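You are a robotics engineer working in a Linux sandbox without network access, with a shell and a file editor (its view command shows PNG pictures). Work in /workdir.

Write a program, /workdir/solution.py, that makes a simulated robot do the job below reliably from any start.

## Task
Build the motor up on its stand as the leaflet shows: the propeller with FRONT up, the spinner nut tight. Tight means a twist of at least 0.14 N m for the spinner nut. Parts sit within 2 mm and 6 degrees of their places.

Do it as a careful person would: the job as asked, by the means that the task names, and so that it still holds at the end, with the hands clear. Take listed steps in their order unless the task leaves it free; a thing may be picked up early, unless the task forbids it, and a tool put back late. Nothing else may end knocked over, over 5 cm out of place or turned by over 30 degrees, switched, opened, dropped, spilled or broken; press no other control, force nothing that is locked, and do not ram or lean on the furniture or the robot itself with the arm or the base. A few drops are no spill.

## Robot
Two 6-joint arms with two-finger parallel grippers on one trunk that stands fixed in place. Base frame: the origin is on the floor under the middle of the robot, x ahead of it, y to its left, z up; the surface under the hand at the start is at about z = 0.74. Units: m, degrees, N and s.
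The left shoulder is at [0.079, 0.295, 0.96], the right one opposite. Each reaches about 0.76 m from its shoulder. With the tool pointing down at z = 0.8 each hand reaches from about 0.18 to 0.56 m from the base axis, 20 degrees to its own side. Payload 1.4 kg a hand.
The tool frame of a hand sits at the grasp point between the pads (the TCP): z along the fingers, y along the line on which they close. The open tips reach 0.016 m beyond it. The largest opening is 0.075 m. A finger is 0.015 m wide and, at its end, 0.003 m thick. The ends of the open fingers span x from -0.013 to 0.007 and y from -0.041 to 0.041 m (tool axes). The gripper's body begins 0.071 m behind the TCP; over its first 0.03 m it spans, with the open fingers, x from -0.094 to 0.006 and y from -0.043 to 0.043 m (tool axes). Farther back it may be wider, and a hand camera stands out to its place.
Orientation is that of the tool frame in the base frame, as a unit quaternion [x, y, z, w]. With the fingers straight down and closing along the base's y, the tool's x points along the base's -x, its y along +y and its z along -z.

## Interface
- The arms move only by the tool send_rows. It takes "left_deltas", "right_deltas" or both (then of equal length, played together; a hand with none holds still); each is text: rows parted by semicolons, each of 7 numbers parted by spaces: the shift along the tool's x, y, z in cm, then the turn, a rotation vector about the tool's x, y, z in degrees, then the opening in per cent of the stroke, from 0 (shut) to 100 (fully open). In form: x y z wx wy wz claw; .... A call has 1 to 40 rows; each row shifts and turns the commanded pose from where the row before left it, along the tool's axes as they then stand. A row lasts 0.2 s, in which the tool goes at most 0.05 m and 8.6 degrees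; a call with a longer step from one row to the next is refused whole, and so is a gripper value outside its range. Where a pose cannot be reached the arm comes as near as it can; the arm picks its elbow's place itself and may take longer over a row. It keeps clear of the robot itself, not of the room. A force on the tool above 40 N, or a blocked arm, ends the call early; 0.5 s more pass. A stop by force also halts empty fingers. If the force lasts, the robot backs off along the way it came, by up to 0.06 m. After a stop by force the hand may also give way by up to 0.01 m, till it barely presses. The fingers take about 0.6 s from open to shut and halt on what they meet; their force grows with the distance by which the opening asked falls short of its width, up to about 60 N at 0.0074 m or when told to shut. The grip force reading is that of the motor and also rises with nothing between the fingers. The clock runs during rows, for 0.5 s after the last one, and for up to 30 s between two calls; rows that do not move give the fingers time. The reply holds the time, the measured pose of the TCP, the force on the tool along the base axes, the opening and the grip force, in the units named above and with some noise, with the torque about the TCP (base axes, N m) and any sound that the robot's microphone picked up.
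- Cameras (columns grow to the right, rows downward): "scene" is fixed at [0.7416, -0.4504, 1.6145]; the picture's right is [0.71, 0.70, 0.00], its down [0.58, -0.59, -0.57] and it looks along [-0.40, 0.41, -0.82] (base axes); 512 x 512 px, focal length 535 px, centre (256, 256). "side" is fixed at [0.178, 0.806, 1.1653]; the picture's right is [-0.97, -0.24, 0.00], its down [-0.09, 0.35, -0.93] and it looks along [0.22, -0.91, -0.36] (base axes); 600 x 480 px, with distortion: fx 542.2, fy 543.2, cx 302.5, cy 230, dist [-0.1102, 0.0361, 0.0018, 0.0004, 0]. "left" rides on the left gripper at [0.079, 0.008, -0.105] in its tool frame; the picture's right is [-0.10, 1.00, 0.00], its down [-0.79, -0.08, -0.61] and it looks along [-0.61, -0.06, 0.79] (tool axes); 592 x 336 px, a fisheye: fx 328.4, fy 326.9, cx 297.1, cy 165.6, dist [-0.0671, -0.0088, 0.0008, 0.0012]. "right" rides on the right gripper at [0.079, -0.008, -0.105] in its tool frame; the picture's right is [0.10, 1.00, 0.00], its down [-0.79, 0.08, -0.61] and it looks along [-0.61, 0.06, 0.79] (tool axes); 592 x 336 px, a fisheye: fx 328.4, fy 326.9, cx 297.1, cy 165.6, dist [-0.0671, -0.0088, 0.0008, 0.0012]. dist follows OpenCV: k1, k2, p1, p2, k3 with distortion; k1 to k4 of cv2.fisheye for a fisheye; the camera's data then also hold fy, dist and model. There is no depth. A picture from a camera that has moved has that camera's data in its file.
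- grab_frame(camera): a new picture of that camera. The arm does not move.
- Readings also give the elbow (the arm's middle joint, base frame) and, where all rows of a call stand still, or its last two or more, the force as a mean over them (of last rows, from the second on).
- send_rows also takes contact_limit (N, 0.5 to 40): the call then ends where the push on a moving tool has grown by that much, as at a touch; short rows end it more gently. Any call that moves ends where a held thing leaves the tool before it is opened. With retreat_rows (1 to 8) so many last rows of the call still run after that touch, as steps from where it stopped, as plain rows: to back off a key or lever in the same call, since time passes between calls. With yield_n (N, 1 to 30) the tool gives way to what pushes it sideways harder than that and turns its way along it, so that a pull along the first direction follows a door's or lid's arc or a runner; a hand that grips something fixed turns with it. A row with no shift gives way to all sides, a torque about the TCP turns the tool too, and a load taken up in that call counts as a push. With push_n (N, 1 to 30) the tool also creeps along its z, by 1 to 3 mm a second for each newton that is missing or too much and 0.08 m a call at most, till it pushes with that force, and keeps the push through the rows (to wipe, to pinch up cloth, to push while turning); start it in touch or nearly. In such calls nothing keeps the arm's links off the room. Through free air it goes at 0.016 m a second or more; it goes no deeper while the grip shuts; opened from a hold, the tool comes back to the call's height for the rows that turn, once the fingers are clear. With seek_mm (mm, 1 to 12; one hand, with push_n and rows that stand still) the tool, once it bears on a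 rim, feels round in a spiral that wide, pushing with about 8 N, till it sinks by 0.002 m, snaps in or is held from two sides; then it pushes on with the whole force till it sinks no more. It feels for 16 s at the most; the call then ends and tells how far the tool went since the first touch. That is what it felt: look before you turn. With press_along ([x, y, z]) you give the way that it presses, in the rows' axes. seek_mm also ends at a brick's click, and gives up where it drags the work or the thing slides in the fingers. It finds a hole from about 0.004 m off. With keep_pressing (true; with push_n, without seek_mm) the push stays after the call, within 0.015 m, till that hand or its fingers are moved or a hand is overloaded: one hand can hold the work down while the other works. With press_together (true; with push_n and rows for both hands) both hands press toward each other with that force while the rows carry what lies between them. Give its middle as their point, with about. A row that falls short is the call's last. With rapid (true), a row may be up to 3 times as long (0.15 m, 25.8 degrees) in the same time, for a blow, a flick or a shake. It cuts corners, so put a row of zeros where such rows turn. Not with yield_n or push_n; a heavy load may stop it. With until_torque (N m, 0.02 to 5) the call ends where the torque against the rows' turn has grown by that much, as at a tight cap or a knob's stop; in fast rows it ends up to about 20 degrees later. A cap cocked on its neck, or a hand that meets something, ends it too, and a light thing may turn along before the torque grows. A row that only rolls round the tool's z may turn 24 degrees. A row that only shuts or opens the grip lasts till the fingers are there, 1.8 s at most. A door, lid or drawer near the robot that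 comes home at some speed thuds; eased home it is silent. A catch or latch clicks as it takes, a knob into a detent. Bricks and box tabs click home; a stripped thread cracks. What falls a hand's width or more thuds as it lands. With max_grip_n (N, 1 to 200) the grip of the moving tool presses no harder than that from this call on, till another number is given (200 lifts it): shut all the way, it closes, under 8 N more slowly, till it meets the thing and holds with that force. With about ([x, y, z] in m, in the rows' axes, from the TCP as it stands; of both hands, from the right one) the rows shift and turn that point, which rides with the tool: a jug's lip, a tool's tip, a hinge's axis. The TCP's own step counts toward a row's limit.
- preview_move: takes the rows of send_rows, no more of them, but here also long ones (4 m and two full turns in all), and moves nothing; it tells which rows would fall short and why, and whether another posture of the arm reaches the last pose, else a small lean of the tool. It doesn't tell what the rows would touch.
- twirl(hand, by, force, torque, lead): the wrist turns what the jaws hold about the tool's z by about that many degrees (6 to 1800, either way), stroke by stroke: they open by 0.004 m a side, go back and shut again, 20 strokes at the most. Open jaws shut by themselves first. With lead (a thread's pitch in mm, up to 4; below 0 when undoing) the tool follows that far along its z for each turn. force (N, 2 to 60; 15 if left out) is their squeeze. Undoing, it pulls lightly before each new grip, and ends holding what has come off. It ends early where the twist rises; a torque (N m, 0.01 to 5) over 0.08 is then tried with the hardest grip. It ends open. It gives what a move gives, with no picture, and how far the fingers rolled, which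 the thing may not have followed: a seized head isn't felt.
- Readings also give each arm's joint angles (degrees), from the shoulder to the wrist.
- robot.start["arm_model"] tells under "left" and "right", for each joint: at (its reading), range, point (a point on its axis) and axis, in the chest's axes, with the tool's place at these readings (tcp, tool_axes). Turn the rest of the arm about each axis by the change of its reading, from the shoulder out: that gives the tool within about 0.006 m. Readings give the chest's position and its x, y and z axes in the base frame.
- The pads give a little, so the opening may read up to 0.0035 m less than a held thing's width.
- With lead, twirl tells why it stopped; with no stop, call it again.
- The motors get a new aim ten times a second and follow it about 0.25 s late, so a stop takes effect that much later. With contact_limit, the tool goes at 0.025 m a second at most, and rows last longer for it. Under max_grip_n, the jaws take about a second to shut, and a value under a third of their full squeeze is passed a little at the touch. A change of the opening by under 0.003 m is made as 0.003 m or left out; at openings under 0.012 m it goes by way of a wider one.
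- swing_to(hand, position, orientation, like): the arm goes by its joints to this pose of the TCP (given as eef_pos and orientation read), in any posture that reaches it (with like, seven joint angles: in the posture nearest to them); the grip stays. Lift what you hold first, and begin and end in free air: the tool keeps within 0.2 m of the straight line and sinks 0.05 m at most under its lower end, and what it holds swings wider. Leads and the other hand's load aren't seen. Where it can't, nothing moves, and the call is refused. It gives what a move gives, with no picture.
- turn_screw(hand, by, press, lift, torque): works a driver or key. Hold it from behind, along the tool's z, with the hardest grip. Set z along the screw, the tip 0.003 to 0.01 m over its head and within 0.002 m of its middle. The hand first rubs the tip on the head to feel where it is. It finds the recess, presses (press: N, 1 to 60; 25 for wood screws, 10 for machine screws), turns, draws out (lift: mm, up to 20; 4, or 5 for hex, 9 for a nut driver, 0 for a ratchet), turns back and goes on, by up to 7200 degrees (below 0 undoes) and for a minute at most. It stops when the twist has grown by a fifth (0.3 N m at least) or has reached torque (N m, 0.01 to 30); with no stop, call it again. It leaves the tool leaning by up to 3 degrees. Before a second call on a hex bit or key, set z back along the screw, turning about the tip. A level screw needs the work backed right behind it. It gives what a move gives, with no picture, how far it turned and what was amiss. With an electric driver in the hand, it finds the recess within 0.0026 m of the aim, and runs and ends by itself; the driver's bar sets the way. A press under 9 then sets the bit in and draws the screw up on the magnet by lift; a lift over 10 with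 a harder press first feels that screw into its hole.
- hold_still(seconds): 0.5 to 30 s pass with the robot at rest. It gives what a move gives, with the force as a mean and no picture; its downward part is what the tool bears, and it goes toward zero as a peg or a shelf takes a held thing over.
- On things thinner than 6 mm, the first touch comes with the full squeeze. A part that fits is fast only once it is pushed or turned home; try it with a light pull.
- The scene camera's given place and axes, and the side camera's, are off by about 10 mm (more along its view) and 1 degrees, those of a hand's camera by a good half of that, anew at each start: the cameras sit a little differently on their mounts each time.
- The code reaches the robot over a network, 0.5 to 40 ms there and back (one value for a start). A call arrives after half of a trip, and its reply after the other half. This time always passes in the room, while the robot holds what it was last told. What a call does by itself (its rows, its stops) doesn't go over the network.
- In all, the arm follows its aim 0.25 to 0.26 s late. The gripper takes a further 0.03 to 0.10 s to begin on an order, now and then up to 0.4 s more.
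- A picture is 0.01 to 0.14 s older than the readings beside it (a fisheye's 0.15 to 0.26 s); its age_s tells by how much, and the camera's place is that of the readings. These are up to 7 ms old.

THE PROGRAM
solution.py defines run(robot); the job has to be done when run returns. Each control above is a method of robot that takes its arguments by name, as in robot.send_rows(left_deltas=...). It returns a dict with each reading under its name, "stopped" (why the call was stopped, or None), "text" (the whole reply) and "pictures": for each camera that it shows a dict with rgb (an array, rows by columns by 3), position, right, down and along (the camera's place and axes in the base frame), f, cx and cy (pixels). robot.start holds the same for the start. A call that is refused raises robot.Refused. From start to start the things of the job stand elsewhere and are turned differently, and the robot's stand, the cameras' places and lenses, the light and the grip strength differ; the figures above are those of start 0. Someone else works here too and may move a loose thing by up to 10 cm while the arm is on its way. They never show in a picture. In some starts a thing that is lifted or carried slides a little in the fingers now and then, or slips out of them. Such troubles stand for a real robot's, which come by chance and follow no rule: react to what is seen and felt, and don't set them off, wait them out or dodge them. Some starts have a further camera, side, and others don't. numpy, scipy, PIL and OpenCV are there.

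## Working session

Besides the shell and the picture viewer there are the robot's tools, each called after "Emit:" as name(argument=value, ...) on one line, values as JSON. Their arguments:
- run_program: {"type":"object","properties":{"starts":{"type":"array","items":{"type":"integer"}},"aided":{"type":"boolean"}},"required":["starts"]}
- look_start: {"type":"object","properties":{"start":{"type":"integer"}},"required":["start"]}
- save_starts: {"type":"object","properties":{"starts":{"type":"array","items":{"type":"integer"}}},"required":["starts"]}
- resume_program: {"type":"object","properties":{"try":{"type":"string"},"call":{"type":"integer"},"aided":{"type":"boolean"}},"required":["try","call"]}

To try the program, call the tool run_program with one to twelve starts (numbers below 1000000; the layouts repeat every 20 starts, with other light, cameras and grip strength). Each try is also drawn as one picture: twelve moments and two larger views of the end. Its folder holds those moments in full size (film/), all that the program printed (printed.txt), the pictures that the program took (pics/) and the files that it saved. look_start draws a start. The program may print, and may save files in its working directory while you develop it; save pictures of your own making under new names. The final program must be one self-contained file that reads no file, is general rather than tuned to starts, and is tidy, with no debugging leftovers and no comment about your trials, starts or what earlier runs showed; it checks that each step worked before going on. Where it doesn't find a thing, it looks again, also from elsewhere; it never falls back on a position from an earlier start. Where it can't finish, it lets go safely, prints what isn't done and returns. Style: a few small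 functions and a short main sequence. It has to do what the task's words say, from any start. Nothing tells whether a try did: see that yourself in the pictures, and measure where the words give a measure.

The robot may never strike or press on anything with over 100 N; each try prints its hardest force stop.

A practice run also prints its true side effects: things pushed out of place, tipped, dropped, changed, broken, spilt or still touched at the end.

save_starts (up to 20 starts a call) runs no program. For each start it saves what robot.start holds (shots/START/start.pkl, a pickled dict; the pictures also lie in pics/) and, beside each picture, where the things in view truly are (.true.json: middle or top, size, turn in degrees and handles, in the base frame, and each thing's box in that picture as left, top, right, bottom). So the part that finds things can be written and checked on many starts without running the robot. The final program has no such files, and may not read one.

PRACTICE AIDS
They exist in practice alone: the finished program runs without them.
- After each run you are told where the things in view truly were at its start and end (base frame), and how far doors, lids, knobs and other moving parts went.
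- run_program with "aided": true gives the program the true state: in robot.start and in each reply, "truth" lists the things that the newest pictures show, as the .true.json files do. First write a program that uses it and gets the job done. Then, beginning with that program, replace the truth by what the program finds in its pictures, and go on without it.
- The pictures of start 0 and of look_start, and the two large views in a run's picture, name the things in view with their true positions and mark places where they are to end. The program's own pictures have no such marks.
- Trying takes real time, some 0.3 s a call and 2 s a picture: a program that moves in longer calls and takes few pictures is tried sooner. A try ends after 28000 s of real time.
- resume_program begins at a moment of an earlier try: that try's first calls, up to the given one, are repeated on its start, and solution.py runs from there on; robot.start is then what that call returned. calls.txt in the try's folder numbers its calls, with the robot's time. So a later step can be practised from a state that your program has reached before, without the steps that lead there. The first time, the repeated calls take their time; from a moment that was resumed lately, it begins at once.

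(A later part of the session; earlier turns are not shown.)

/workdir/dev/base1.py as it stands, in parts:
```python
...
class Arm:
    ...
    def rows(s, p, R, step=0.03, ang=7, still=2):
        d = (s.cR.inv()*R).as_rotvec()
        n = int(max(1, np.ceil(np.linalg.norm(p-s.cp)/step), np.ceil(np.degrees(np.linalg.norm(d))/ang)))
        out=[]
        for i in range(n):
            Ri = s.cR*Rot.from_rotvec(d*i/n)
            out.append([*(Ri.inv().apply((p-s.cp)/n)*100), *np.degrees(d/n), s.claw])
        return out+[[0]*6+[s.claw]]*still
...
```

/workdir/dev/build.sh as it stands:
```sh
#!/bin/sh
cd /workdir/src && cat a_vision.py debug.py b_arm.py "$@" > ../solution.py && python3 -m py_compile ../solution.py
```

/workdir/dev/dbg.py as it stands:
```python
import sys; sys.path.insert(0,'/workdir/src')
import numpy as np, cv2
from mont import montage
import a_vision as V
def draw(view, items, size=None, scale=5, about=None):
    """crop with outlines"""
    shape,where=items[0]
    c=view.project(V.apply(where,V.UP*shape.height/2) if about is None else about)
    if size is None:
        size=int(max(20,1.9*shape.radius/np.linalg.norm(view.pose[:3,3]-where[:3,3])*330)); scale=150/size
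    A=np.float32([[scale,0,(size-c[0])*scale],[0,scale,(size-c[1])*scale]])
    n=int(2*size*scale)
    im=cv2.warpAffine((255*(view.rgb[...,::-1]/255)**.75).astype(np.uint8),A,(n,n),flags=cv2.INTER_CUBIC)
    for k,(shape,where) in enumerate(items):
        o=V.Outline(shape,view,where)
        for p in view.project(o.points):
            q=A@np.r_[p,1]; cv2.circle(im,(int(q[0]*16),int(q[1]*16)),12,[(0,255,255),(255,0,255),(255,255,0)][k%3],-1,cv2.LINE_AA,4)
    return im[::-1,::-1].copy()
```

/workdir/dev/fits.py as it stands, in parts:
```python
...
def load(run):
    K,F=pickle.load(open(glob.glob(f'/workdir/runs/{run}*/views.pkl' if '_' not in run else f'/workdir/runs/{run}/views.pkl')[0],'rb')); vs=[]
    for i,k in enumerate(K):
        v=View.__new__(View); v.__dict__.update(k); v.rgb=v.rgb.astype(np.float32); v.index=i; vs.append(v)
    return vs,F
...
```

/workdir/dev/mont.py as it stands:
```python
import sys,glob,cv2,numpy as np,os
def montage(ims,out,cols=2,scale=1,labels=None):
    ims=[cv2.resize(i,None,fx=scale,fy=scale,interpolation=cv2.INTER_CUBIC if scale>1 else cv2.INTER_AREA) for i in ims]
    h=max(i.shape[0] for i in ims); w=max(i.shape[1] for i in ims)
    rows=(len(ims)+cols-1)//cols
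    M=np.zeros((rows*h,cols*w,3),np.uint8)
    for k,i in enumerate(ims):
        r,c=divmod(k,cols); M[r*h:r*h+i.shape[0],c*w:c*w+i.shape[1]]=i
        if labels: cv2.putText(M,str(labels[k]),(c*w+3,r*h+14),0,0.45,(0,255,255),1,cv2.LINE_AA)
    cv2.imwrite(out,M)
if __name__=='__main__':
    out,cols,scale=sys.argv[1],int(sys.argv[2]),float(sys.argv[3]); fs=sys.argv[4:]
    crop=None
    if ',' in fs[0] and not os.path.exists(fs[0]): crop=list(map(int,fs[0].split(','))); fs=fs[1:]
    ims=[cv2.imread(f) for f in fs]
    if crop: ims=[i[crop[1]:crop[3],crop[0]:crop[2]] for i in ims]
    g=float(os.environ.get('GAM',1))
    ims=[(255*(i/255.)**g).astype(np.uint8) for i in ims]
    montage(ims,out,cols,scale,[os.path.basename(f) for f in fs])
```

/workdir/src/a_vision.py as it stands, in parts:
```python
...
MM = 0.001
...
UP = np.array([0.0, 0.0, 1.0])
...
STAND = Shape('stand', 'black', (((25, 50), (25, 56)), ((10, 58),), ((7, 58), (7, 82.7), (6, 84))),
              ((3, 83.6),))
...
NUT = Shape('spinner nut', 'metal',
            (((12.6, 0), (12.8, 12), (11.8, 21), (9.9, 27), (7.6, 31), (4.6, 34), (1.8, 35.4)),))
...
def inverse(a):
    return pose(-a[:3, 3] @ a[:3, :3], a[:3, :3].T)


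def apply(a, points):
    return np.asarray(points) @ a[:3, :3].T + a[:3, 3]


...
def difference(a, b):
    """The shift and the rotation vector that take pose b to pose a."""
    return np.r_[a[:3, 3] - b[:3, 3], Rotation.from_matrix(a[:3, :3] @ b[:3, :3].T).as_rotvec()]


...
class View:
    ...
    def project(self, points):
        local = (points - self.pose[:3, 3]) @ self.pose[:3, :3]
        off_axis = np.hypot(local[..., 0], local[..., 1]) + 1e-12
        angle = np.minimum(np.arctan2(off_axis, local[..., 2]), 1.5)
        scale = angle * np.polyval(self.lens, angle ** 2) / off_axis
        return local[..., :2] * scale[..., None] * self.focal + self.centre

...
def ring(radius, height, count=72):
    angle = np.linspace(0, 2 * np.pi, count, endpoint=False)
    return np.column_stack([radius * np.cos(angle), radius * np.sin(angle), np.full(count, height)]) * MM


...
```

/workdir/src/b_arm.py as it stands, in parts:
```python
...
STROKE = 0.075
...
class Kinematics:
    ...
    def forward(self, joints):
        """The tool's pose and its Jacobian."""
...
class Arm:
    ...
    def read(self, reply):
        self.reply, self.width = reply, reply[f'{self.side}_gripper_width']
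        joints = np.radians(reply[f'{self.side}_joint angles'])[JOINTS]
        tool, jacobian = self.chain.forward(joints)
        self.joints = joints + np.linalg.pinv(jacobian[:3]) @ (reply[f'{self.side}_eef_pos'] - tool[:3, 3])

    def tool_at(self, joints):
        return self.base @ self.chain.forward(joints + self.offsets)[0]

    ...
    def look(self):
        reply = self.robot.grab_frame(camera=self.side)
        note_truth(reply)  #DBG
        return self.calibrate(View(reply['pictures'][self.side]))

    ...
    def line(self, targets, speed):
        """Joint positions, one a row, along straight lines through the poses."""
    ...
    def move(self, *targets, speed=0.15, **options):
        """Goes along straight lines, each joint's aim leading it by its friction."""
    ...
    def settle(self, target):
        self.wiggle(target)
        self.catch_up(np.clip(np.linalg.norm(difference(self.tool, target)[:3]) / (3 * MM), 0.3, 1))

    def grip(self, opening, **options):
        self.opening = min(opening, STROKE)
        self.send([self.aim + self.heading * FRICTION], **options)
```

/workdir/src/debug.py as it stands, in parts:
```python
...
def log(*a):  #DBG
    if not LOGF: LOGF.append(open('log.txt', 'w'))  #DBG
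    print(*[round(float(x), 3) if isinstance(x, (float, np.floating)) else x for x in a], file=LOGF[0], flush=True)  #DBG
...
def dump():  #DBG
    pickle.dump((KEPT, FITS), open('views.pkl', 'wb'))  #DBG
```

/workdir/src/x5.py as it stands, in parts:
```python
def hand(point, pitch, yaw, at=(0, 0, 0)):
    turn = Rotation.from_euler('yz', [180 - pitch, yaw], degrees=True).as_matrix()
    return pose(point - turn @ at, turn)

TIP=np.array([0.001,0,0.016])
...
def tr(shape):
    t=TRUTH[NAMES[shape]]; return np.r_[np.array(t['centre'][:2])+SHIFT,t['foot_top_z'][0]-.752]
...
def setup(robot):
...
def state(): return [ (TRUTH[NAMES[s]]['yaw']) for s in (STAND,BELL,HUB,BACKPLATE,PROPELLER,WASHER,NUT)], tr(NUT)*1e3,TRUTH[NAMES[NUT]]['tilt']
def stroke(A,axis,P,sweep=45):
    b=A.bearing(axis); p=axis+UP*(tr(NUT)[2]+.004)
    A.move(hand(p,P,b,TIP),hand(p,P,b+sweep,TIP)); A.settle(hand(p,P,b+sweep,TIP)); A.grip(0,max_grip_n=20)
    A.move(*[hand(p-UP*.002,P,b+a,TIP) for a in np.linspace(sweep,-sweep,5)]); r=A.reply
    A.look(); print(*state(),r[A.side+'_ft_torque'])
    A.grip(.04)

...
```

```bash
cd /workdir && python3 - <<'EOF'
s=open('src/x5.py').read()
s=s[:s.index("def stroke(")]
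s+='''
def preview(A,targets):
    at=A.commanded; rows=[]
    for q in A.line(targets,.2):
        T=A.chain.forward(q)[0]; step=difference(inverse(at)@T,np.eye(4)); at=T
        rows.append(' '.join(f'{v:.2f}' for v in (*step[:3]*100,*np.degrees(step[3:]),100*A.opening/STROKE)))
    return len(rows),A.robot.preview_move(**{A.side+'_deltas':';'.join(rows[:40])})['text'][:260]
def arc(p,P,a,b): return [hand(p,P,y,TIP) for y in np.linspace(a,b,5)]
def stroke(A,axis,P,a,b,grip=20):
    p=axis+UP*(tr(NUT)[2]+.005)
    A.move(*arc(p,P,b,a)); A.grip(0,max_grip_n=grip)
    A.move(*arc(p-UP*.003,P,a,b)); r=A.reply
    A.look(); log(*state(),r[A.side+'_ft_torque']); print(state()[0][1::5],state()[1][2],r[A.side+'_ft_torque'][2])
    A.grip(.038); return r[A.side+'_ft_torque'][2]
def run(robot):
    try:
        L,R=setup(robot)
        axis=tr(STAND); P=20
        stroke(L,axis,P,-20,-76)
        L.move(hand(axis+UP*.13,P,-70,TIP))
        Y=np.array([0,1.,0])
        R.move(hand(axis-Y*.16+UP*.14,50,80,TIP),hand(axis-Y*.06+UP*.085,72,88,TIP)); R.look()
        print(preview(R,[hand(axis+UP*.074,72,88,TIP)]))
        R.settle(hand(axis-Y*.02+UP*.074,72,88,TIP)); R.look(); R.settle(hand(axis+UP*.074,72,88,TIP)); R.grip(0,max_grip_n=25); R.look(); print(*state())
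        robot.grab_frame(camera='side'); robot.grab_frame(camera='scene')
        print(preview(L,arc(axis+UP*.12,P,-70,60)))
        for i in range(36):
            if stroke(L,axis,P,-25,-125)>.2: break
        R.look(); robot.grab_frame(camera='side'); robot.grab_frame(camera='scene')
    finally:
        dump()
'''
open('src/x6.py','w').write(s)
EOF
dev/build.sh x6.py
```

```text
(no output)
```

Emit:
resume_program(try="011_start4", call=219, aided=true)

```text
start 4: the program crashed; ended at 394 s after 8 calls; force stops 0; side effects: motor spinner is still touched; picture: runs/014_start4/film.png
truly, at the start (base frame, m): wound stator middle [0.342, 0.325, 0.763], turned -179.0 degrees; motor bell middle [0.52, 0.276, 0.785], turned 153.0 degrees; drive hub middle [0.328, 0.175, 0.768], turned -90.0 degrees; spinner backplate middle [0.328, -0.205, 0.766], turned -90.0 degrees; large propeller middle [0.453, -0.25, 0.769], turned -90.0 degrees; propeller washer middle [0.328, -0.285, 0.766], turned -90.0 degrees; spinner nut middle [0.443, 0.315, 0.77], turned -90.0 degrees; motor stand middle [0.368, -0.015, 0.794], turned -90.0 degrees; motor board middle [0.358, -0.015, 0.755], turned -90.0 degrees; motor leaflet middle [0.674, -0.117, 0.873], turned -87.0 degrees
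truly, at the end (base frame, m): motor bell middle [0.368, -0.015, 0.844], turned 27.0 degrees; drive hub middle [0.368, -0.016, 0.845], turned 163.0 degrees; spinner backplate middle [0.368, -0.016, 0.851], turned -152.0 degrees; large propeller middle [0.368, -0.016, 0.859], turned -178.0 degrees; propeller washer middle [0.368, -0.015, 0.867], turned -110.0 degrees; spinner nut middle [0.368, -0.015, 0.895], turned 121.0 degrees; motor stand middle [0.368, -0.015, 0.794], turned -90.0 degrees; motor board middle [0.358, -0.015, 0.755], turned -90.0 degrees; motor leaflet middle [0.674, -0.117, 0.873], turned -87.0 degrees
True ['right']
Traceback (most recent call last):
  File "solution.py", line 695, in run
    stroke(L,axis,P,-20,-76)
    ~~~~~~^^^^^^^^^^^^^^^^^^
  File "solution.py", line 689, in stroke
    A.look(); log(*state(),r[A.side+'_ft_torque']); print(state()[0][1::5],state()[1][2],r[A.side+'_ft_torque'][2])
                   ~~~~~^^
  File "solution.py", line 676, in state
    def state(): return [ (TRUTH[NAMES[s]]['yaw']) for s in (STAND,BELL,HUB,BACKPLATE,PROPELLER,WASHER,NUT)], tr(NUT)*1e3,TRUTH[NAMES[NUT]]['tilt']
                           ~~~~~^^^^^^^^^^
KeyError: 'drive hub'
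```

```bash
cd /workdir && sed -i "s/(TRUTH\[NAMES\[s\]\]\['yaw'\]) for s in/TRUTH.get(NAMES[s],{}).get('yaw') for s in/" src/x6.py && dev/build.sh x6.py; grep -n "def state" solution.py
```

```text
676:def state(): return [ TRUTH.get(NAMES[s],{}).get('yaw') for s in (STAND,BELL,HUB,BACKPLATE,PROPELLER,WASHER,NUT)], tr(NUT)*1e3,TRUTH[NAMES[NUT]]['tilt']
```

Emit:
resume_program(try="011_start4", call=219, aided=true)

```text
start 4: the program ran to its end; ended at 733 s after 144 calls; force stops 0; side effects: motor bell is still touched; picture: runs/015_start4/film.png
truly, at the start (base frame, m): wound stator middle [0.342, 0.325, 0.763], turned -179.0 degrees; motor bell middle [0.52, 0.276, 0.785], turned 153.0 degrees; drive hub middle [0.328, 0.175, 0.768], turned -90.0 degrees; spinner backplate middle [0.328, -0.205, 0.766], turned -90.0 degrees; large propeller middle [0.453, -0.25, 0.769], turned -90.0 degrees; propeller washer middle [0.328, -0.285, 0.766], turned -90.0 degrees; spinner nut middle [0.443, 0.315, 0.77], turned -90.0 degrees; motor stand middle [0.368, -0.015, 0.794], turned -90.0 degrees; motor board middle [0.358, -0.015, 0.755], turned -90.0 degrees; motor leaflet middle [0.674, -0.117, 0.873], turned -87.0 degrees
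truly, at the end (base frame, m): wound stator middle [0.369, -0.016, 0.821], turned 129.0 degrees; motor bell middle [0.37, -0.016, 0.844], turned 27.0 degrees; drive hub middle [0.37, -0.015, 0.845], turned 163.0 degrees; spinner backplate middle [0.37, -0.015, 0.851], turned -152.0 degrees; large propeller middle [0.37, -0.016, 0.859], turned 167.0 degrees; propeller washer middle [0.37, -0.016, 0.867], turned -124.0 degrees; spinner nut middle [0.371, -0.016, 0.887], turned 146.0 degrees; motor stand middle [0.369, -0.016, 0.794], turned -90.0 degrees; motor board middle [0.359, -0.015, 0.755], turned -90.0 degrees; motor leaflet middle [0.674, -0.117, 0.873], turned -87.0 degrees
True ['right']
[28.0, 120.0] 125.0 0.01
(2, 'every row is in reach')
[-90.0, 28.0, 163.0, -152.0, -177.0, -109.0, 120.0] [361.   0. 125.] 0
(25, 'every row is in reach')
[28.0, 20.0] 124.0 0.04
[28.0, -79.0] 124.0 0.04
[28.0, -162.0] 124.0 0.03
[27.0, 98.0] 123.0 0.06
[27.0, 15.0] 123.0 0.05
[27.0, -74.0] 123.0 0.06
[27.0, -161.0] 122.0 0.04
[27.0, 121.0] 122.0 0.05
[27.0, 39.0] 122.0 0.02
[27.0, -48.0] 122.0 0.07
[27.0, -148.0] 121.0 0.03
[27.0, 126.0] 121.0 0.08
[27.0, 38.0] 121.0 0.06
[26.0, -51.0] 120.0 0.12
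[26.0, -126.0] 120.0 0.03
[26.0, 151.0] 120.0 0.04
[26.0, 61.0] 119.0 0.01
[27.0, -23.0] 119.0 0.05
[27.0, -123.0] 119.0 0.03
[27.0, 143.0] 118.0 0.07
[27.0, 62.0] 118.0 0.06
[27.0, -37.0] 118.0 0.05
[27.0, -118.0] 118.0 0.03
[27.0, 146.0] 117.0 0.23
```

```bash
cd /workdir && grep -v -E "view" runs/015_start4/log.txt | cut -c1-210 | sed -n '10,48p;150,200p'; tail -9 runs/015_start4/calls.txt; python3 dev/mont.py view/a.png 3 1 $(ls runs/015_start4/pics/*.png | tail -4) $(ls runs/015_start4/pics/*right.png | sed -n 2,3p)
```

```text
  t 394.3 l 3 grip  at [360.05   3.41 137.6 ] err [ 1.95 -0.33 -4.69 -0.11  0.52 -0.61] F [-2.06, 0.97, 0.7] M [0.01, 0.03, 0.01] w 37.9 0.0 
  t 395.6 l 4 move  at [359.29   3.95 135.39] err [ 0.84 -0.31 -9.98  0.44  0.64 -0.6 ] F [5.35, -3.87, 0.22] M [0.02, 0.07, -0.03] w 37.9 0.0 
  t 399.2 r 15 move  at [362.08 -76.23  89.55] err [ 2.6  -1.33 -1.34  0.01 -0.29 -0.69] F [0.45, -1.25, 1.72] M [-0.07, -0.03, -0.05] w 74.9 0.0 
  NO GRID right None
  t 402.8 r 15 wiggle  at [362.88 -35.72  80.2 ] err [ 3.4  -0.82  0.31  0.1  -0.31 -0.6 ] F [-0.42, 0.17, -0.64] M [-0.04, -0.03, 0.01] w 74.9 0.0 
  NO GRID right None
  t 405.8 r 12 wiggle  at [358.61 -15.37  78.64] err [-0.86 -0.47 -1.26 -0.07  0.35  0.07] F [0.8, -0.56, -0.55] M [-0.04, 0.01, 0.0] w 74.9 0.2 
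  t 407.1 r 3 grip {'max_grip_n': 25} at [355.11 -15.15  78.44] err [-4.37 -0.25 -1.46  0.14  1.07  0.75] F [0.17, -0.37, -0.92] M [0.0, 0.07, 0.01] w 49.4 18.0 
  NO GRID right None
  t 414.2 l 32 move  at [355.66   2.25 137.5 ] err [-0.23  0.34 -7.88  0.51  0.76 -0.79] F [-2.47, 3.26, -0.34] M [-0.02, 0.03, -0.04] w 37.9 0.2 
  t 415.9 l 3 grip {'max_grip_n': 20} at [355.77   1.85 137.51] err [-0.12 -0.07 -7.87  0.58  0.79 -0.51] F [-2.51, 3.15, 0.02] M [-0.1, -0.01, -0.04] w 25.2 16.6 
  t 421.1 l 23 move  at [363.99   3.56 137.02] err [ 1.39 -0.15 -5.36  0.17  0.74 -0.35] F [-5.4, 4.2, -0.1] M [-0.03, -0.1, 0.04] w 25.2 16.6 
  grid left (1770, np.float64(0.86)) miss [ 1.21 -0.48  0.15  0.47  0.1  -0.19] sd [0.4  0.3  0.22]
[-90.0, 28.0, 163.0, -152.0, -177.0, -109.0, 20.0] [362.   0. 124.] 1 [-0.03, -0.1, 0.04]
  t 422.4 l 3 grip  at [365.87   3.88 137.94] err [ 2.69  0.17 -4.4   0.1   0.78 -0.54] F [-1.41, 1.27, 1.33] M [0.06, 0.02, 0.01] w 38.2 0.1 
  t 427.6 l 23 move  at [355.92   1.29 137.03] err [ 0.03 -0.63 -7.34  0.17  0.77 -0.54] F [-3.14, 4.2, -1.19] M [-0.05, -0.02, -0.05] w 38.2 0.1 
  t 429.5 l 3 grip {'max_grip_n': 20} at [356.53   1.58 137.38] err [ 0.64 -0.34 -6.99  0.46  0.58 -0.27] F [-3.68, 4.41, -0.48] M [-0.08, -0.04, -0.03] w 25.4 17.0 
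  t 434.6 l 23 move  at [364.44   3.31 137.14] err [ 1.84 -0.4  -4.24 -0.    0.69 -0.25] F [-6.29, 4.64, 0.6] M [-0.07, -0.09, 0.04] w 25.4 16.6 
  grid left (1721, np.float64(0.87)) miss [1.04 0.12 0.02 0.13 0.15 0.01] sd [0.41 0.31 0.22]
[-90.0, 28.0, 163.0, -152.0, -177.0, -109.0, -79.0] [362.  -1. 124.] 1 [-0.07, -0.09, 0.04]
  t 436.0 l 3 grip  at [364.17   5.07 136.52] err [ 0.95  1.01 -4.8   0.33  0.94 -0.4 ] F [-3.9, 3.18, -0.04] M [-0.04, 0.0, 0.02] w 38.4 0.1 
  t 441.2 l 23 move  at [356.78   1.34 137.09] err [ 0.89 -0.58 -7.29  0.51  0.5  -0.68] F [-2.59, 3.38, -0.49] M [-0.01, -0.02, -0.07] w 38.4 0.1 
  t 443.1 l 3 grip {'max_grip_n': 20} at [357.29   1.63 136.62] err [ 1.39 -0.29 -7.76  0.63  0.55 -0.41] F [-1.74, 2.15, 0.25] M [-0.01, 0.03, 0.02] w 25.2 19.7 
  t 448.2 l 23 move  at [365.13   3.96 136.36] err [ 2.53  0.25 -5.02 -0.13  0.68 -0.29] F [-4.91, 3.47, 0.43] M [-0.01, 0.02, 0.03] w 25.2 20.4 
  grid left (1738, np.float64(0.86)) miss [ 0.13 -0.67  0.25  0.06  0.02 -0.15] sd [0.4  0.3  0.22]
[-90.0, 28.0, 163.0, -152.0, -177.0, -109.0, -162.0] [362.  -1. 124.] 1 [-0.01, 0.02, 0.03]
  t 449.6 l 3 grip  at [361.85   6.1  137.18] err [-0.63  2.91 -4.39  0.55  1.3  -0.43] F [-2.89, 2.66, 1.16] M [-0.03, 0.07, 0.06] w 38.2 0.2 
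  t 454.7 l 23 move  at [356.36   1.38 136.36] err [ 0.47 -0.53 -8.02  0.32  0.66 -0.73] F [-3.72, 4.5, -0.35] M [-0.05, -0.01, -0.05] w 38.2 0.1 
  t 456.5 l 3 grip {'max_grip_n': 20} at [356.77   1.17 136.88] err [ 0.88 -0.74 -7.49  0.39  0.61 -0.41] F [-3.06, 3.77, -0.59] M [-0.07, -0.06, -0.01] w 25.4 16.6 
  t 461.6 l 23 move  at [365.32   3.52 136.38] err [ 2.72 -0.19 -5.    0.06  0.57 -0.14] F [-5.77, 3.77, -0.05] M [-0.01, -0.12, 0.06] w 25.4 16.8 
  grid left (1756, np.float64(0.87)) miss [ 0.24  0.03 -0.05 -0.01  0.14 -0.03] sd [0.4  0.3  0.22]
[-90.0, 27.0, 163.0, -152.0, -177.0, -109.0, 98.0] [362.  -1. 123.] 1 [-0.01, -0.12, 0.06]
  t 463.0 l 3 grip  at [362.46   6.05 136.84] err [-0.16  2.27 -4.49  0.49  1.35 -0.45] F [-4.2, 3.06, 0.02] M [0.11, 0.05, 0.04] w 38.4 0.0 
  t 468.2 l 23 move  at [356.99   1.47 135.59] err [ 1.1  -0.44 -7.79  0.34  0.54 -0.6 ] F [-3.37, 4.28, -0.75] M [-0.06, -0.02, -0.01] w 38.4 0.0 
  t 469.9 l 3 grip {'max_grip_n': 20} at [357.4    1.26 136.13] err [ 1.51 -0.66 -7.25  0.57  0.56 -0.49] F [-3.8, 4.13, -0.23] M [-0.07, -0.06, -0.01] w 25.2 20.3 
  t 475.0 l 23 move  at [365.24   3.39 136.03] err [ 2.65 -0.32 -4.35  0.    0.74 -0.32] F [-5.74, 4.01, 0.22] M [0.01, -0.06, 0.05] w 25.2 19.9 
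  grid left (1769, np.float64(0.86)) miss [ 0.22 -0.16 -0.11  0.01  0.02 -0.07] sd [0.4  0.3  0.22]
[-90.0, 27.0, 163.0, -152.0, -177.0, -109.0, 15.0] [362.  -1. 123.] 1 [0.01, -0.06, 0.05]
  t 476.4 l 3 grip  at [361.09   6.97 136.55] err [-1.61  3.37 -3.72  0.84  1.6  -0.53] F [-3.34, 2.82, 1.26] M [-0.23, -0.13, -0.02] w 38.0 0.0 
  t 706.3 l 3 grip  at [368.18   7.5  129.64] err [ 4.91  2.51 -5.29  0.62 -0.06 -0.28] F [-4.09, 3.17, 0.31] M [0.06, -0.04, 0.02] w 38.5 0.4 
  t 711.5 l 23 move  at [356.93   2.02 131.21] err [ 1.04  0.1  -7.17  0.6   0.82 -0.54] F [-3.1, 3.69, -0.08] M [-0.02, 0.01, -0.05] w 38.5 0.0 
  t 713.2 l 3 grip {'max_grip_n': 20} at [357.84   1.41 131.24] err [ 1.94 -0.51 -7.13  0.63  0.49 -0.43] F [-0.5, 1.03, 0.43] M [-0.02, 0.04, 0.0] w 25.3 19.2 
  t 718.3 l 23 move  at [365.4    3.73 131.45] err [ 2.8   0.01 -3.93  0.21  0.26 -0.25] F [-5.49, 3.92, 0.41] M [-0.01, -0.05, 0.03] w 25.2 19.6 
  grid left (1688, np.float64(0.86)) miss [ 0.11 -0.04 -0.41 -0.09  0.05 -0.04] sd [0.37 0.25 0.19]
[-90.0, 27.0, 163.0, -152.0, 167.0, -124.0, -118.0] [362.  -1. 118.] 1 [-0.01, -0.05, 0.03]
  t 719.7 l 3 grip  at [361.8   7.6 131.4] err [-0.89  3.98 -3.6   0.88  1.26 -0.41] F [-3.19, 2.97, 1.49] M [-0.24, -0.14, -0.01] w 38.0 0.0 
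  t 724.9 l 23 move  at [355.79   2.17 130.01] err [-0.1   0.25 -8.37  0.48  0.61 -0.72] F [-2.59, 2.95, -0.71] M [-0.03, 0.03, -0.03] w 38.2 0.1 
  t 726.6 l 3 grip {'max_grip_n': 20} at [357.2    1.54 130.97] err [ 1.31 -0.38 -7.41  0.7   0.41 -0.45] F [-2.14, 3.01, -0.08] M [-0.07, 0.02, -0.02] w 25.4 17.5 
  t 731.7 l 23 move  at [365.66   4.21 130.77] err [ 3.06  0.5  -4.61  0.17  0.64  0.62] F [-7.5, 4.6, -1.6] M [-0.02, -0.1, 0.23] w 25.4 17.2 
  grid left (1618, np.float64(0.89)) miss [-0.22 -0.23  0.39 -0.18 -0.21  0.28] sd [0.38 0.25 0.19]
[-90.0, 27.0, 163.0, -152.0, 167.0, -124.0, 146.0] [362.  -1. 117.] 1 [-0.02, -0.1, 0.23]
  t 732.9 l 3 grip  at [362.72   6.82 131.68] err [-0.11  3.45 -4.09  0.76  1.43  0.27] F [-4.5, 4.06, -0.11] M [-0.08, -0.05, 0.08] w 38.4 0.1 
  NO GRID right (169, np.float64(0.88), array([123,  26]))
355 719.7 s send_rows
356 724.9 s send_rows
357 726.6 s send_rows
358 731.7 s send_rows
359 731.7 s grab_frame
360 732.9 s send_rows
361 732.9 s grab_frame
362 733.0 s grab_frame
363 733.0 s grab_frame
```

View /workdir/view/a.png

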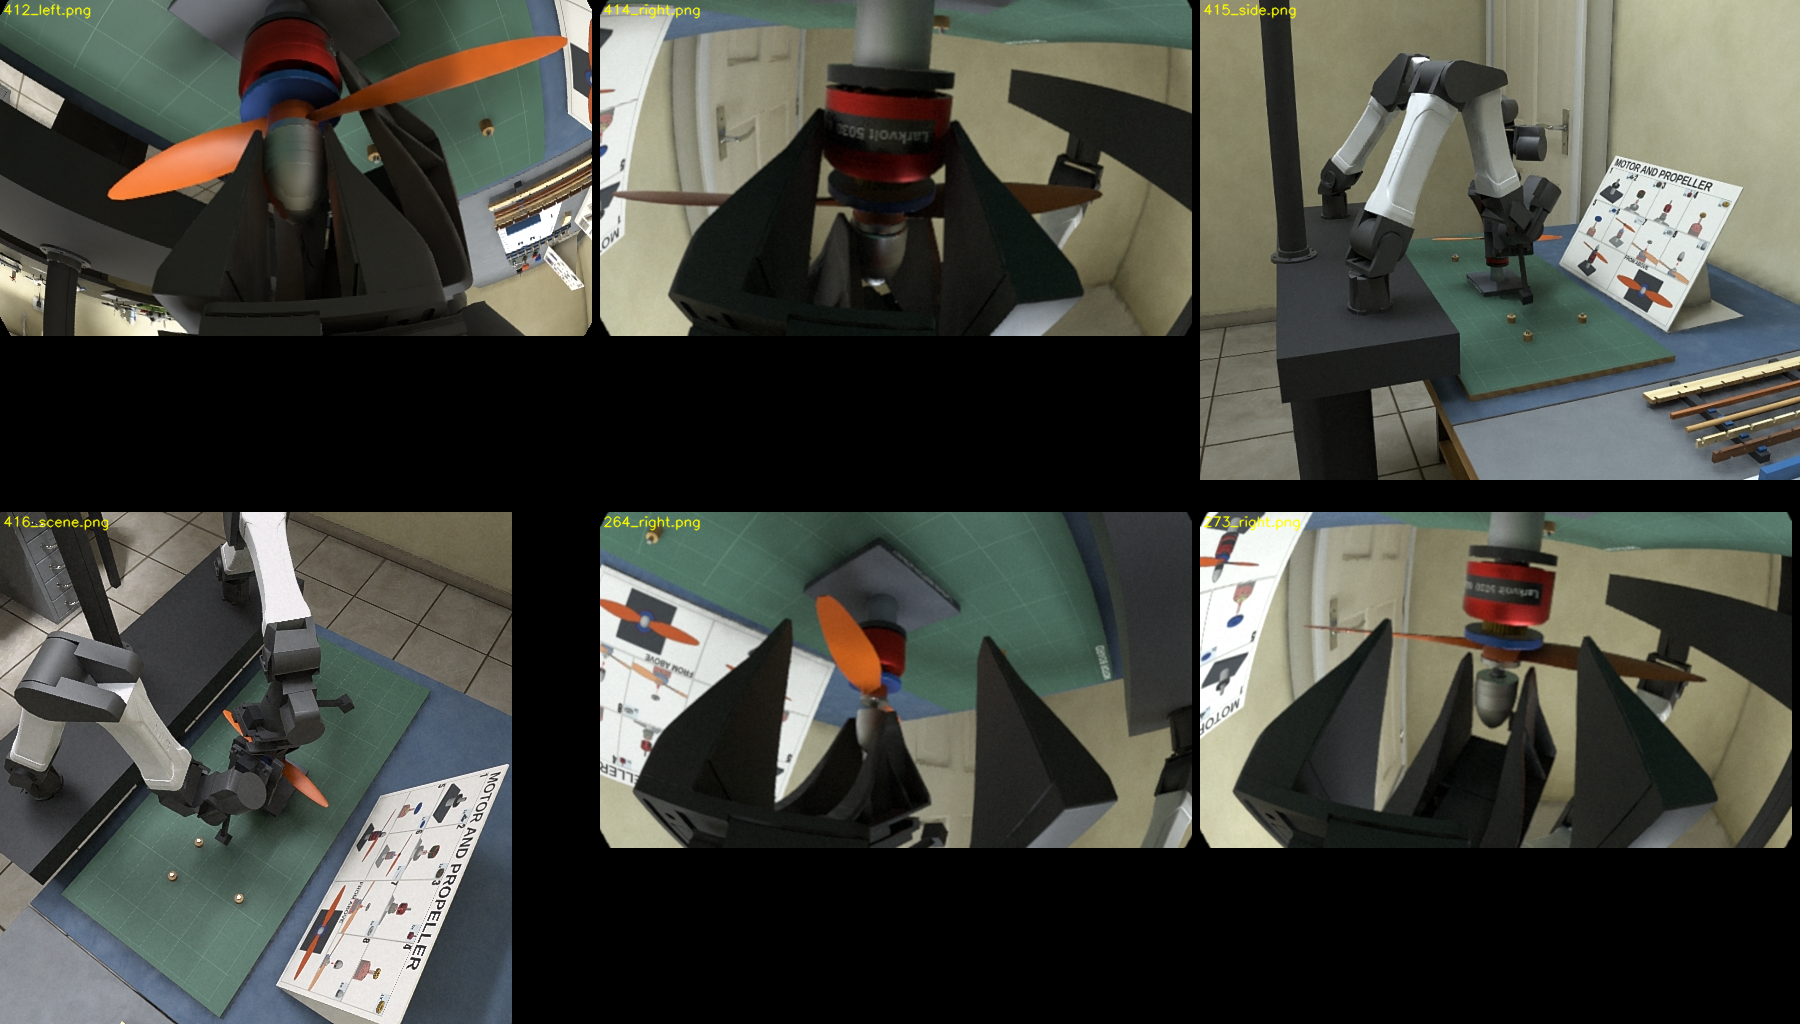

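```bash
cd /workdir && python3 - <<'EOF'
s=open('src/x6.py').read()
s=s[:s.index("def run(")]
s+='''
def run(robot):
    try:
        L,R=setup(robot)
        p=tr(NUT)+UP*.005; P=20
        L.settle(hand(p,P,-125,TIP)); L.settle(hand(p,P,-125,TIP)); L.move(*arc(p,P,-125,-30)); L.settle(hand(p,P,-30,TIP))
        L.grip(0,max_grip_n=40); L.grip(0)
        for y in (-31,-32,-33,-34,-36,-38,-41,-44,-48,-52,-56,-60,-65,-70,-68,-66,-64,-62,-60,-55,-50):
            L.move(hand(p,P,y,TIP)); r=L.reply; L.look(); print(y,state()[0][1::5],r['left_ft_torque'][2],r['right_ft_torque'][2],round(np.degrees(difference(L.tool,L.tool_at(L.aim))[5]),1))
            if r['left_ft_torque'][2]>1.2: break
    finally:
        dump()
'''
open('src/x7.py','w').write(s)
EOF
dev/build.sh x7.py
```

```text
(no output)
```

Emit:
resume_program(try="015_start4", call=360, aided=true)

```text
start 4: the program crashed; ended at 748 s after 10 calls; force stops 0; side effects: motor bell is still touched; picture: runs/016_start4/film.png
truly, at the start (base frame, m): wound stator middle [0.342, 0.325, 0.763], turned -179.0 degrees; motor bell middle [0.52, 0.276, 0.785], turned 153.0 degrees; drive hub middle [0.328, 0.175, 0.768], turned -90.0 degrees; spinner backplate middle [0.328, -0.205, 0.766], turned -90.0 degrees; large propeller middle [0.453, -0.25, 0.769], turned -90.0 degrees; propeller washer middle [0.328, -0.285, 0.766], turned -90.0 degrees; spinner nut middle [0.443, 0.315, 0.77], turned -90.0 degrees; motor stand middle [0.368, -0.015, 0.794], turned -90.0 degrees; motor board middle [0.358, -0.015, 0.755], turned -90.0 degrees; motor leaflet middle [0.674, -0.117, 0.873], turned -87.0 degrees
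truly, at the end (base frame, m): wound stator middle [0.369, -0.016, 0.821], turned 129.0 degrees; motor bell middle [0.37, -0.015, 0.845], turned 27.0 degrees; drive hub middle [0.37, -0.015, 0.845], turned 163.0 degrees; spinner backplate middle [0.37, -0.015, 0.851], turned -152.0 degrees; large propeller middle [0.37, -0.015, 0.859], turned 167.0 degrees; propeller washer middle [0.37, -0.015, 0.867], turned -124.0 degrees; spinner nut middle [0.371, -0.014, 0.887], turned 145.0 degrees; motor stand middle [0.37, -0.016, 0.794], turned -90.0 degrees; motor board middle [0.359, -0.015, 0.755], turned -90.0 degrees; motor leaflet middle [0.674, -0.117, 0.873], turned -87.0 degrees
True []
Traceback (most recent call last):
  File "solution.py", line 697, in run
    L.grip(0,max_grip_n=40); L.grip(0)
    ~~~~~~^^^^^^^^^^^^^^^^^
  File "solution.py", line 595, in grip
    self.send([self.aim + self.heading * FRICTION], **options)
    ~~~~~~~~~^^^^^^^^^^^^^^^^^^^^^^^^^^^^^^^^^^^^^^^^^^^^^^^^^
  File "solution.py", line 550, in send
    self.read(self.robot.send_rows(**{f'{self.side}_deltas': '; '.join(rows[first:first + 40])}, **options))
              ~~~~~~~~~~~~~~~~~~~~^^^^^^^^^^^^^^^^^^^^^^^^^^^^^^^^^^^^^^^^^^^^^^^^^^^^^^^^^^^^^^^^^^^^^^^^^
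Refused: row 1 steps farther than a row can; nothing moved
```

```bash
cd /workdir && cat runs/016_start4/log.txt | cut -c1-250
```

```text
  grid left (1609, np.float64(0.87)) miss [-7.4  17.36  2.17  2.21 -1.63 -0.18] sd [0.38 0.27 0.19]
  view 0
  grid right (156, np.float64(0.89)) miss [-13.8    9.42  -7.61   0.6    2.18  -0.55] sd [3.06 2.65 1.66]
  view 1
  grid left (1653, np.float64(0.88)) miss [ 0.04 -0.02 -0.22 -0.02 -0.05 -0.07] sd [0.38 0.26 0.19]
  view 2
  NO GRID right (172, np.float64(0.78), array([108,  27]))
  view 3
  t 736.9 l 11 wiggle  at [360.09   6.68 133.81] err [-4.51  3.96 -3.56  0.84  1.27 -0.58] F [-3.08, 3.19, 0.01] M [-0.17, -0.1, 0.0] w 74.8 0.0 
  t 739.6 l 11 wiggle  at [360.     6.47 134.23] err [-4.6   3.76 -3.15  0.92  1.08 -0.11] F [0.24, 0.64, 0.86] M [-0.11, 0.01, -0.02] w 74.8 0.0 
  t 744.8 l 23 move  at [334.09 -42.53 140.78] err [-23.98 -43.8    3.4   -7.7    3.14  -5.54] F [-9.47, -0.91, -0.02] M [-0.09, -0.1, -0.25] w 75.0 0.3 
  t 747.5 l 11 wiggle  at [334.29 -42.44 140.85] err [-23.78 -43.71   3.47  -8.1    2.95  -5.44] F [-8.68, -3.29, -1.65] M [0.07, -0.15, -0.19] w 75.0 0.2 
```

```bash
cd /workdir && ls runs/016_start4/film; GAM=.6 python3 dev/mont.py view/a.png 3 2.5 150,150,350,350 runs/016_start4/film/{00,05,07,08,09,11}*
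```

```text
00_381s.png
01_403s.png
02_428s.png
03_482s.png
04_509s.png
05_536s.png
06_565s.png
07_597s.png
08_631s.png
09_700s.png
10_734s.png
11_748s.png
```

View /workdir/view/a.png

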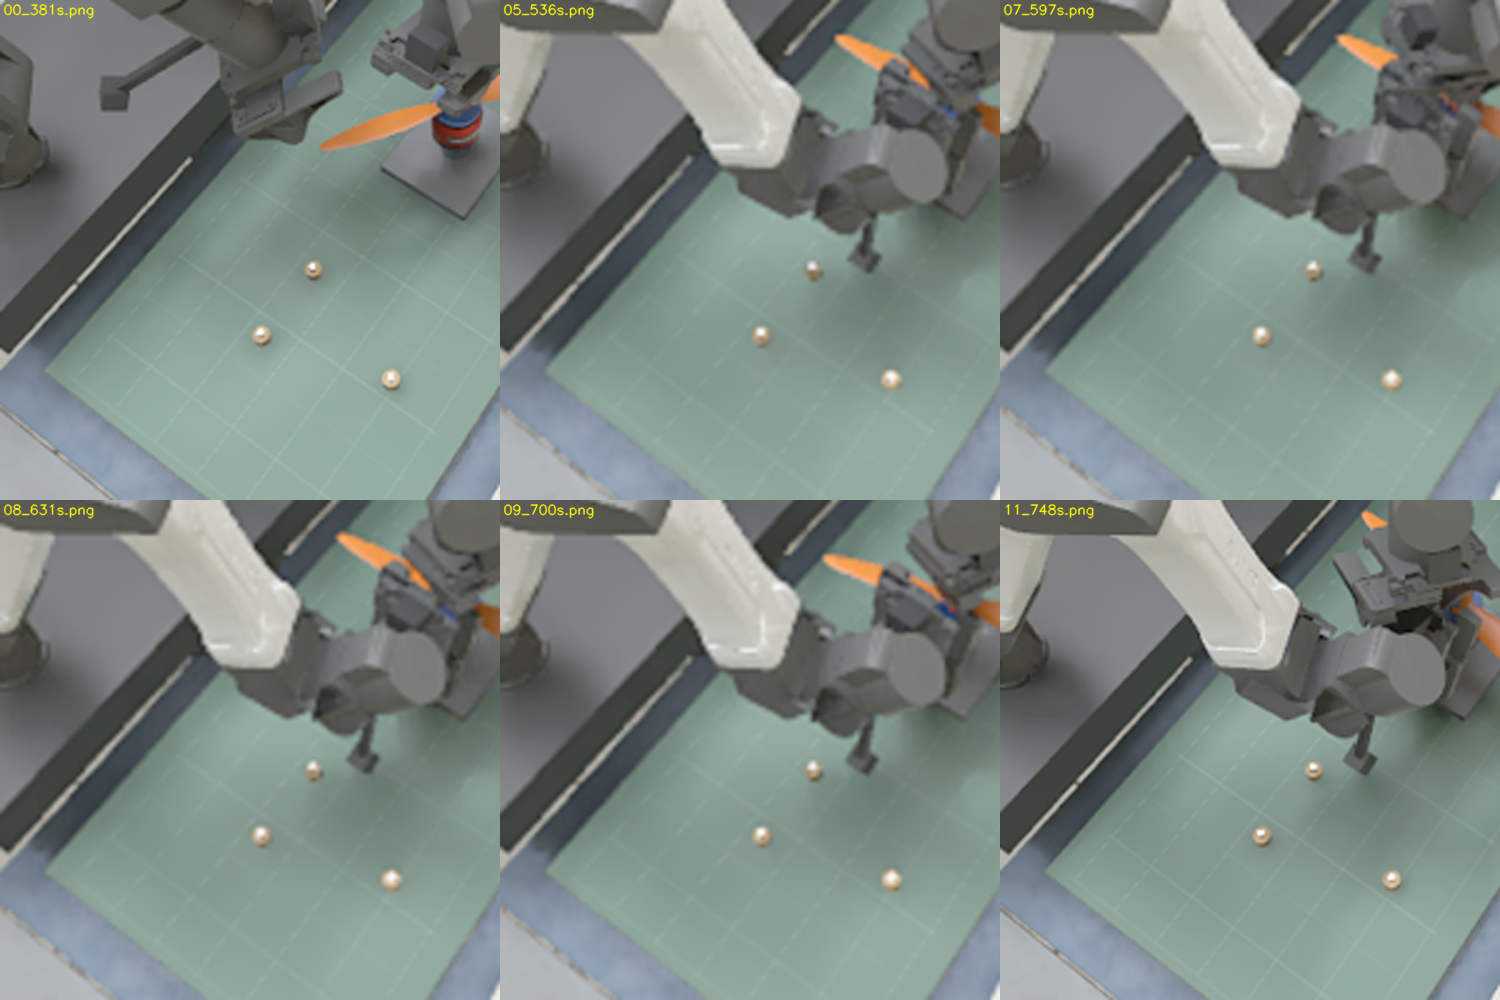

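View /workdir/runs/016_start4/film.png

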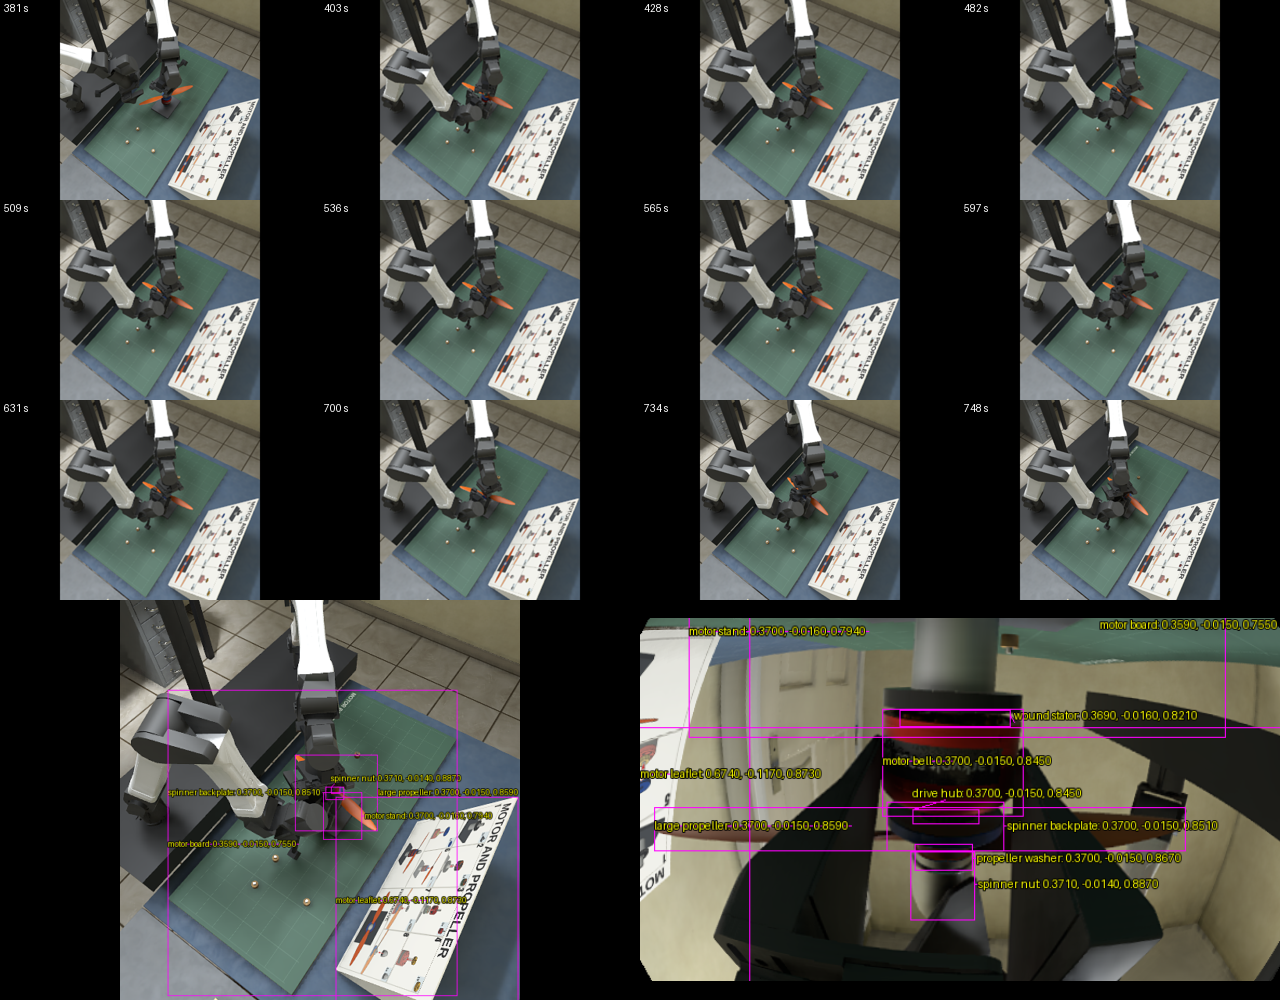

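```bash
cd /workdir/dev && cat > t4.py <<'EOF'
from fits import *
vs,F=load('011_start4')
ims=[]
def wire(op):
    L=[]
    for s in (-1,1):
        inner=np.array([(7,0,16),(-6,0,16),(-38,0,-29),(-60,0,-50),(-94,0,-66),(-94,0,-75),(7,0,-75),(7,0,16)])*MM+[0,op/2,0]
        outer=np.array([(7,3,16),(7,7.3,-10),(7,13.5,-25),(7,30,-65),(7,30,-75),(-94,30,-75),(-94,0,-75)])*MM+[0,op/2,0]
        L+=[inner*[1,s,1],outer*[1,s,1]]
    for z in (-100,-160): L.append(np.vstack([ring(30,z),ring(30,z)[:1]])+[-.044,0,0])
    return L
for a,b in ((31,30),(32,33),(35,34),(42,41),(12,11),(21,20)):
    v=vs[a]; tool,op=vs[b].grippers[0]
    if a==42: op=.04
    s=3; im=cv2.resize((255*(v.rgb[...,::-1]/255)**.5).astype(np.uint8),None,fx=s,fy=s,interpolation=cv2.INTER_CUBIC)
    for k,l in enumerate(wire(op)):
        l=np.vstack([np.linspace(p,q,6) for p,q in zip(l,l[1:])])
        cv2.polylines(im,[((v.project(apply(tool,l))+.5)*s).astype(np.int32)],False,[(0,255,255),(0,255,0),(255,0,255),(255,255,0),(0,0,255),(0,0,255)][k],1,cv2.LINE_AA)
    ims.append(im[::-1,::-1][:500,600:1300].copy())
montage(ims,'../view/a.png',3,0.8)
EOF
python3 t4.py; cd ..; GAM=.5 python3 dev/mont.py view/b.png 3 2.5 250,0,480,230 shots/{1,11,13}/pics/000_side.png runs/015_start4/pics/*side.png
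```

```text
(no output)
```

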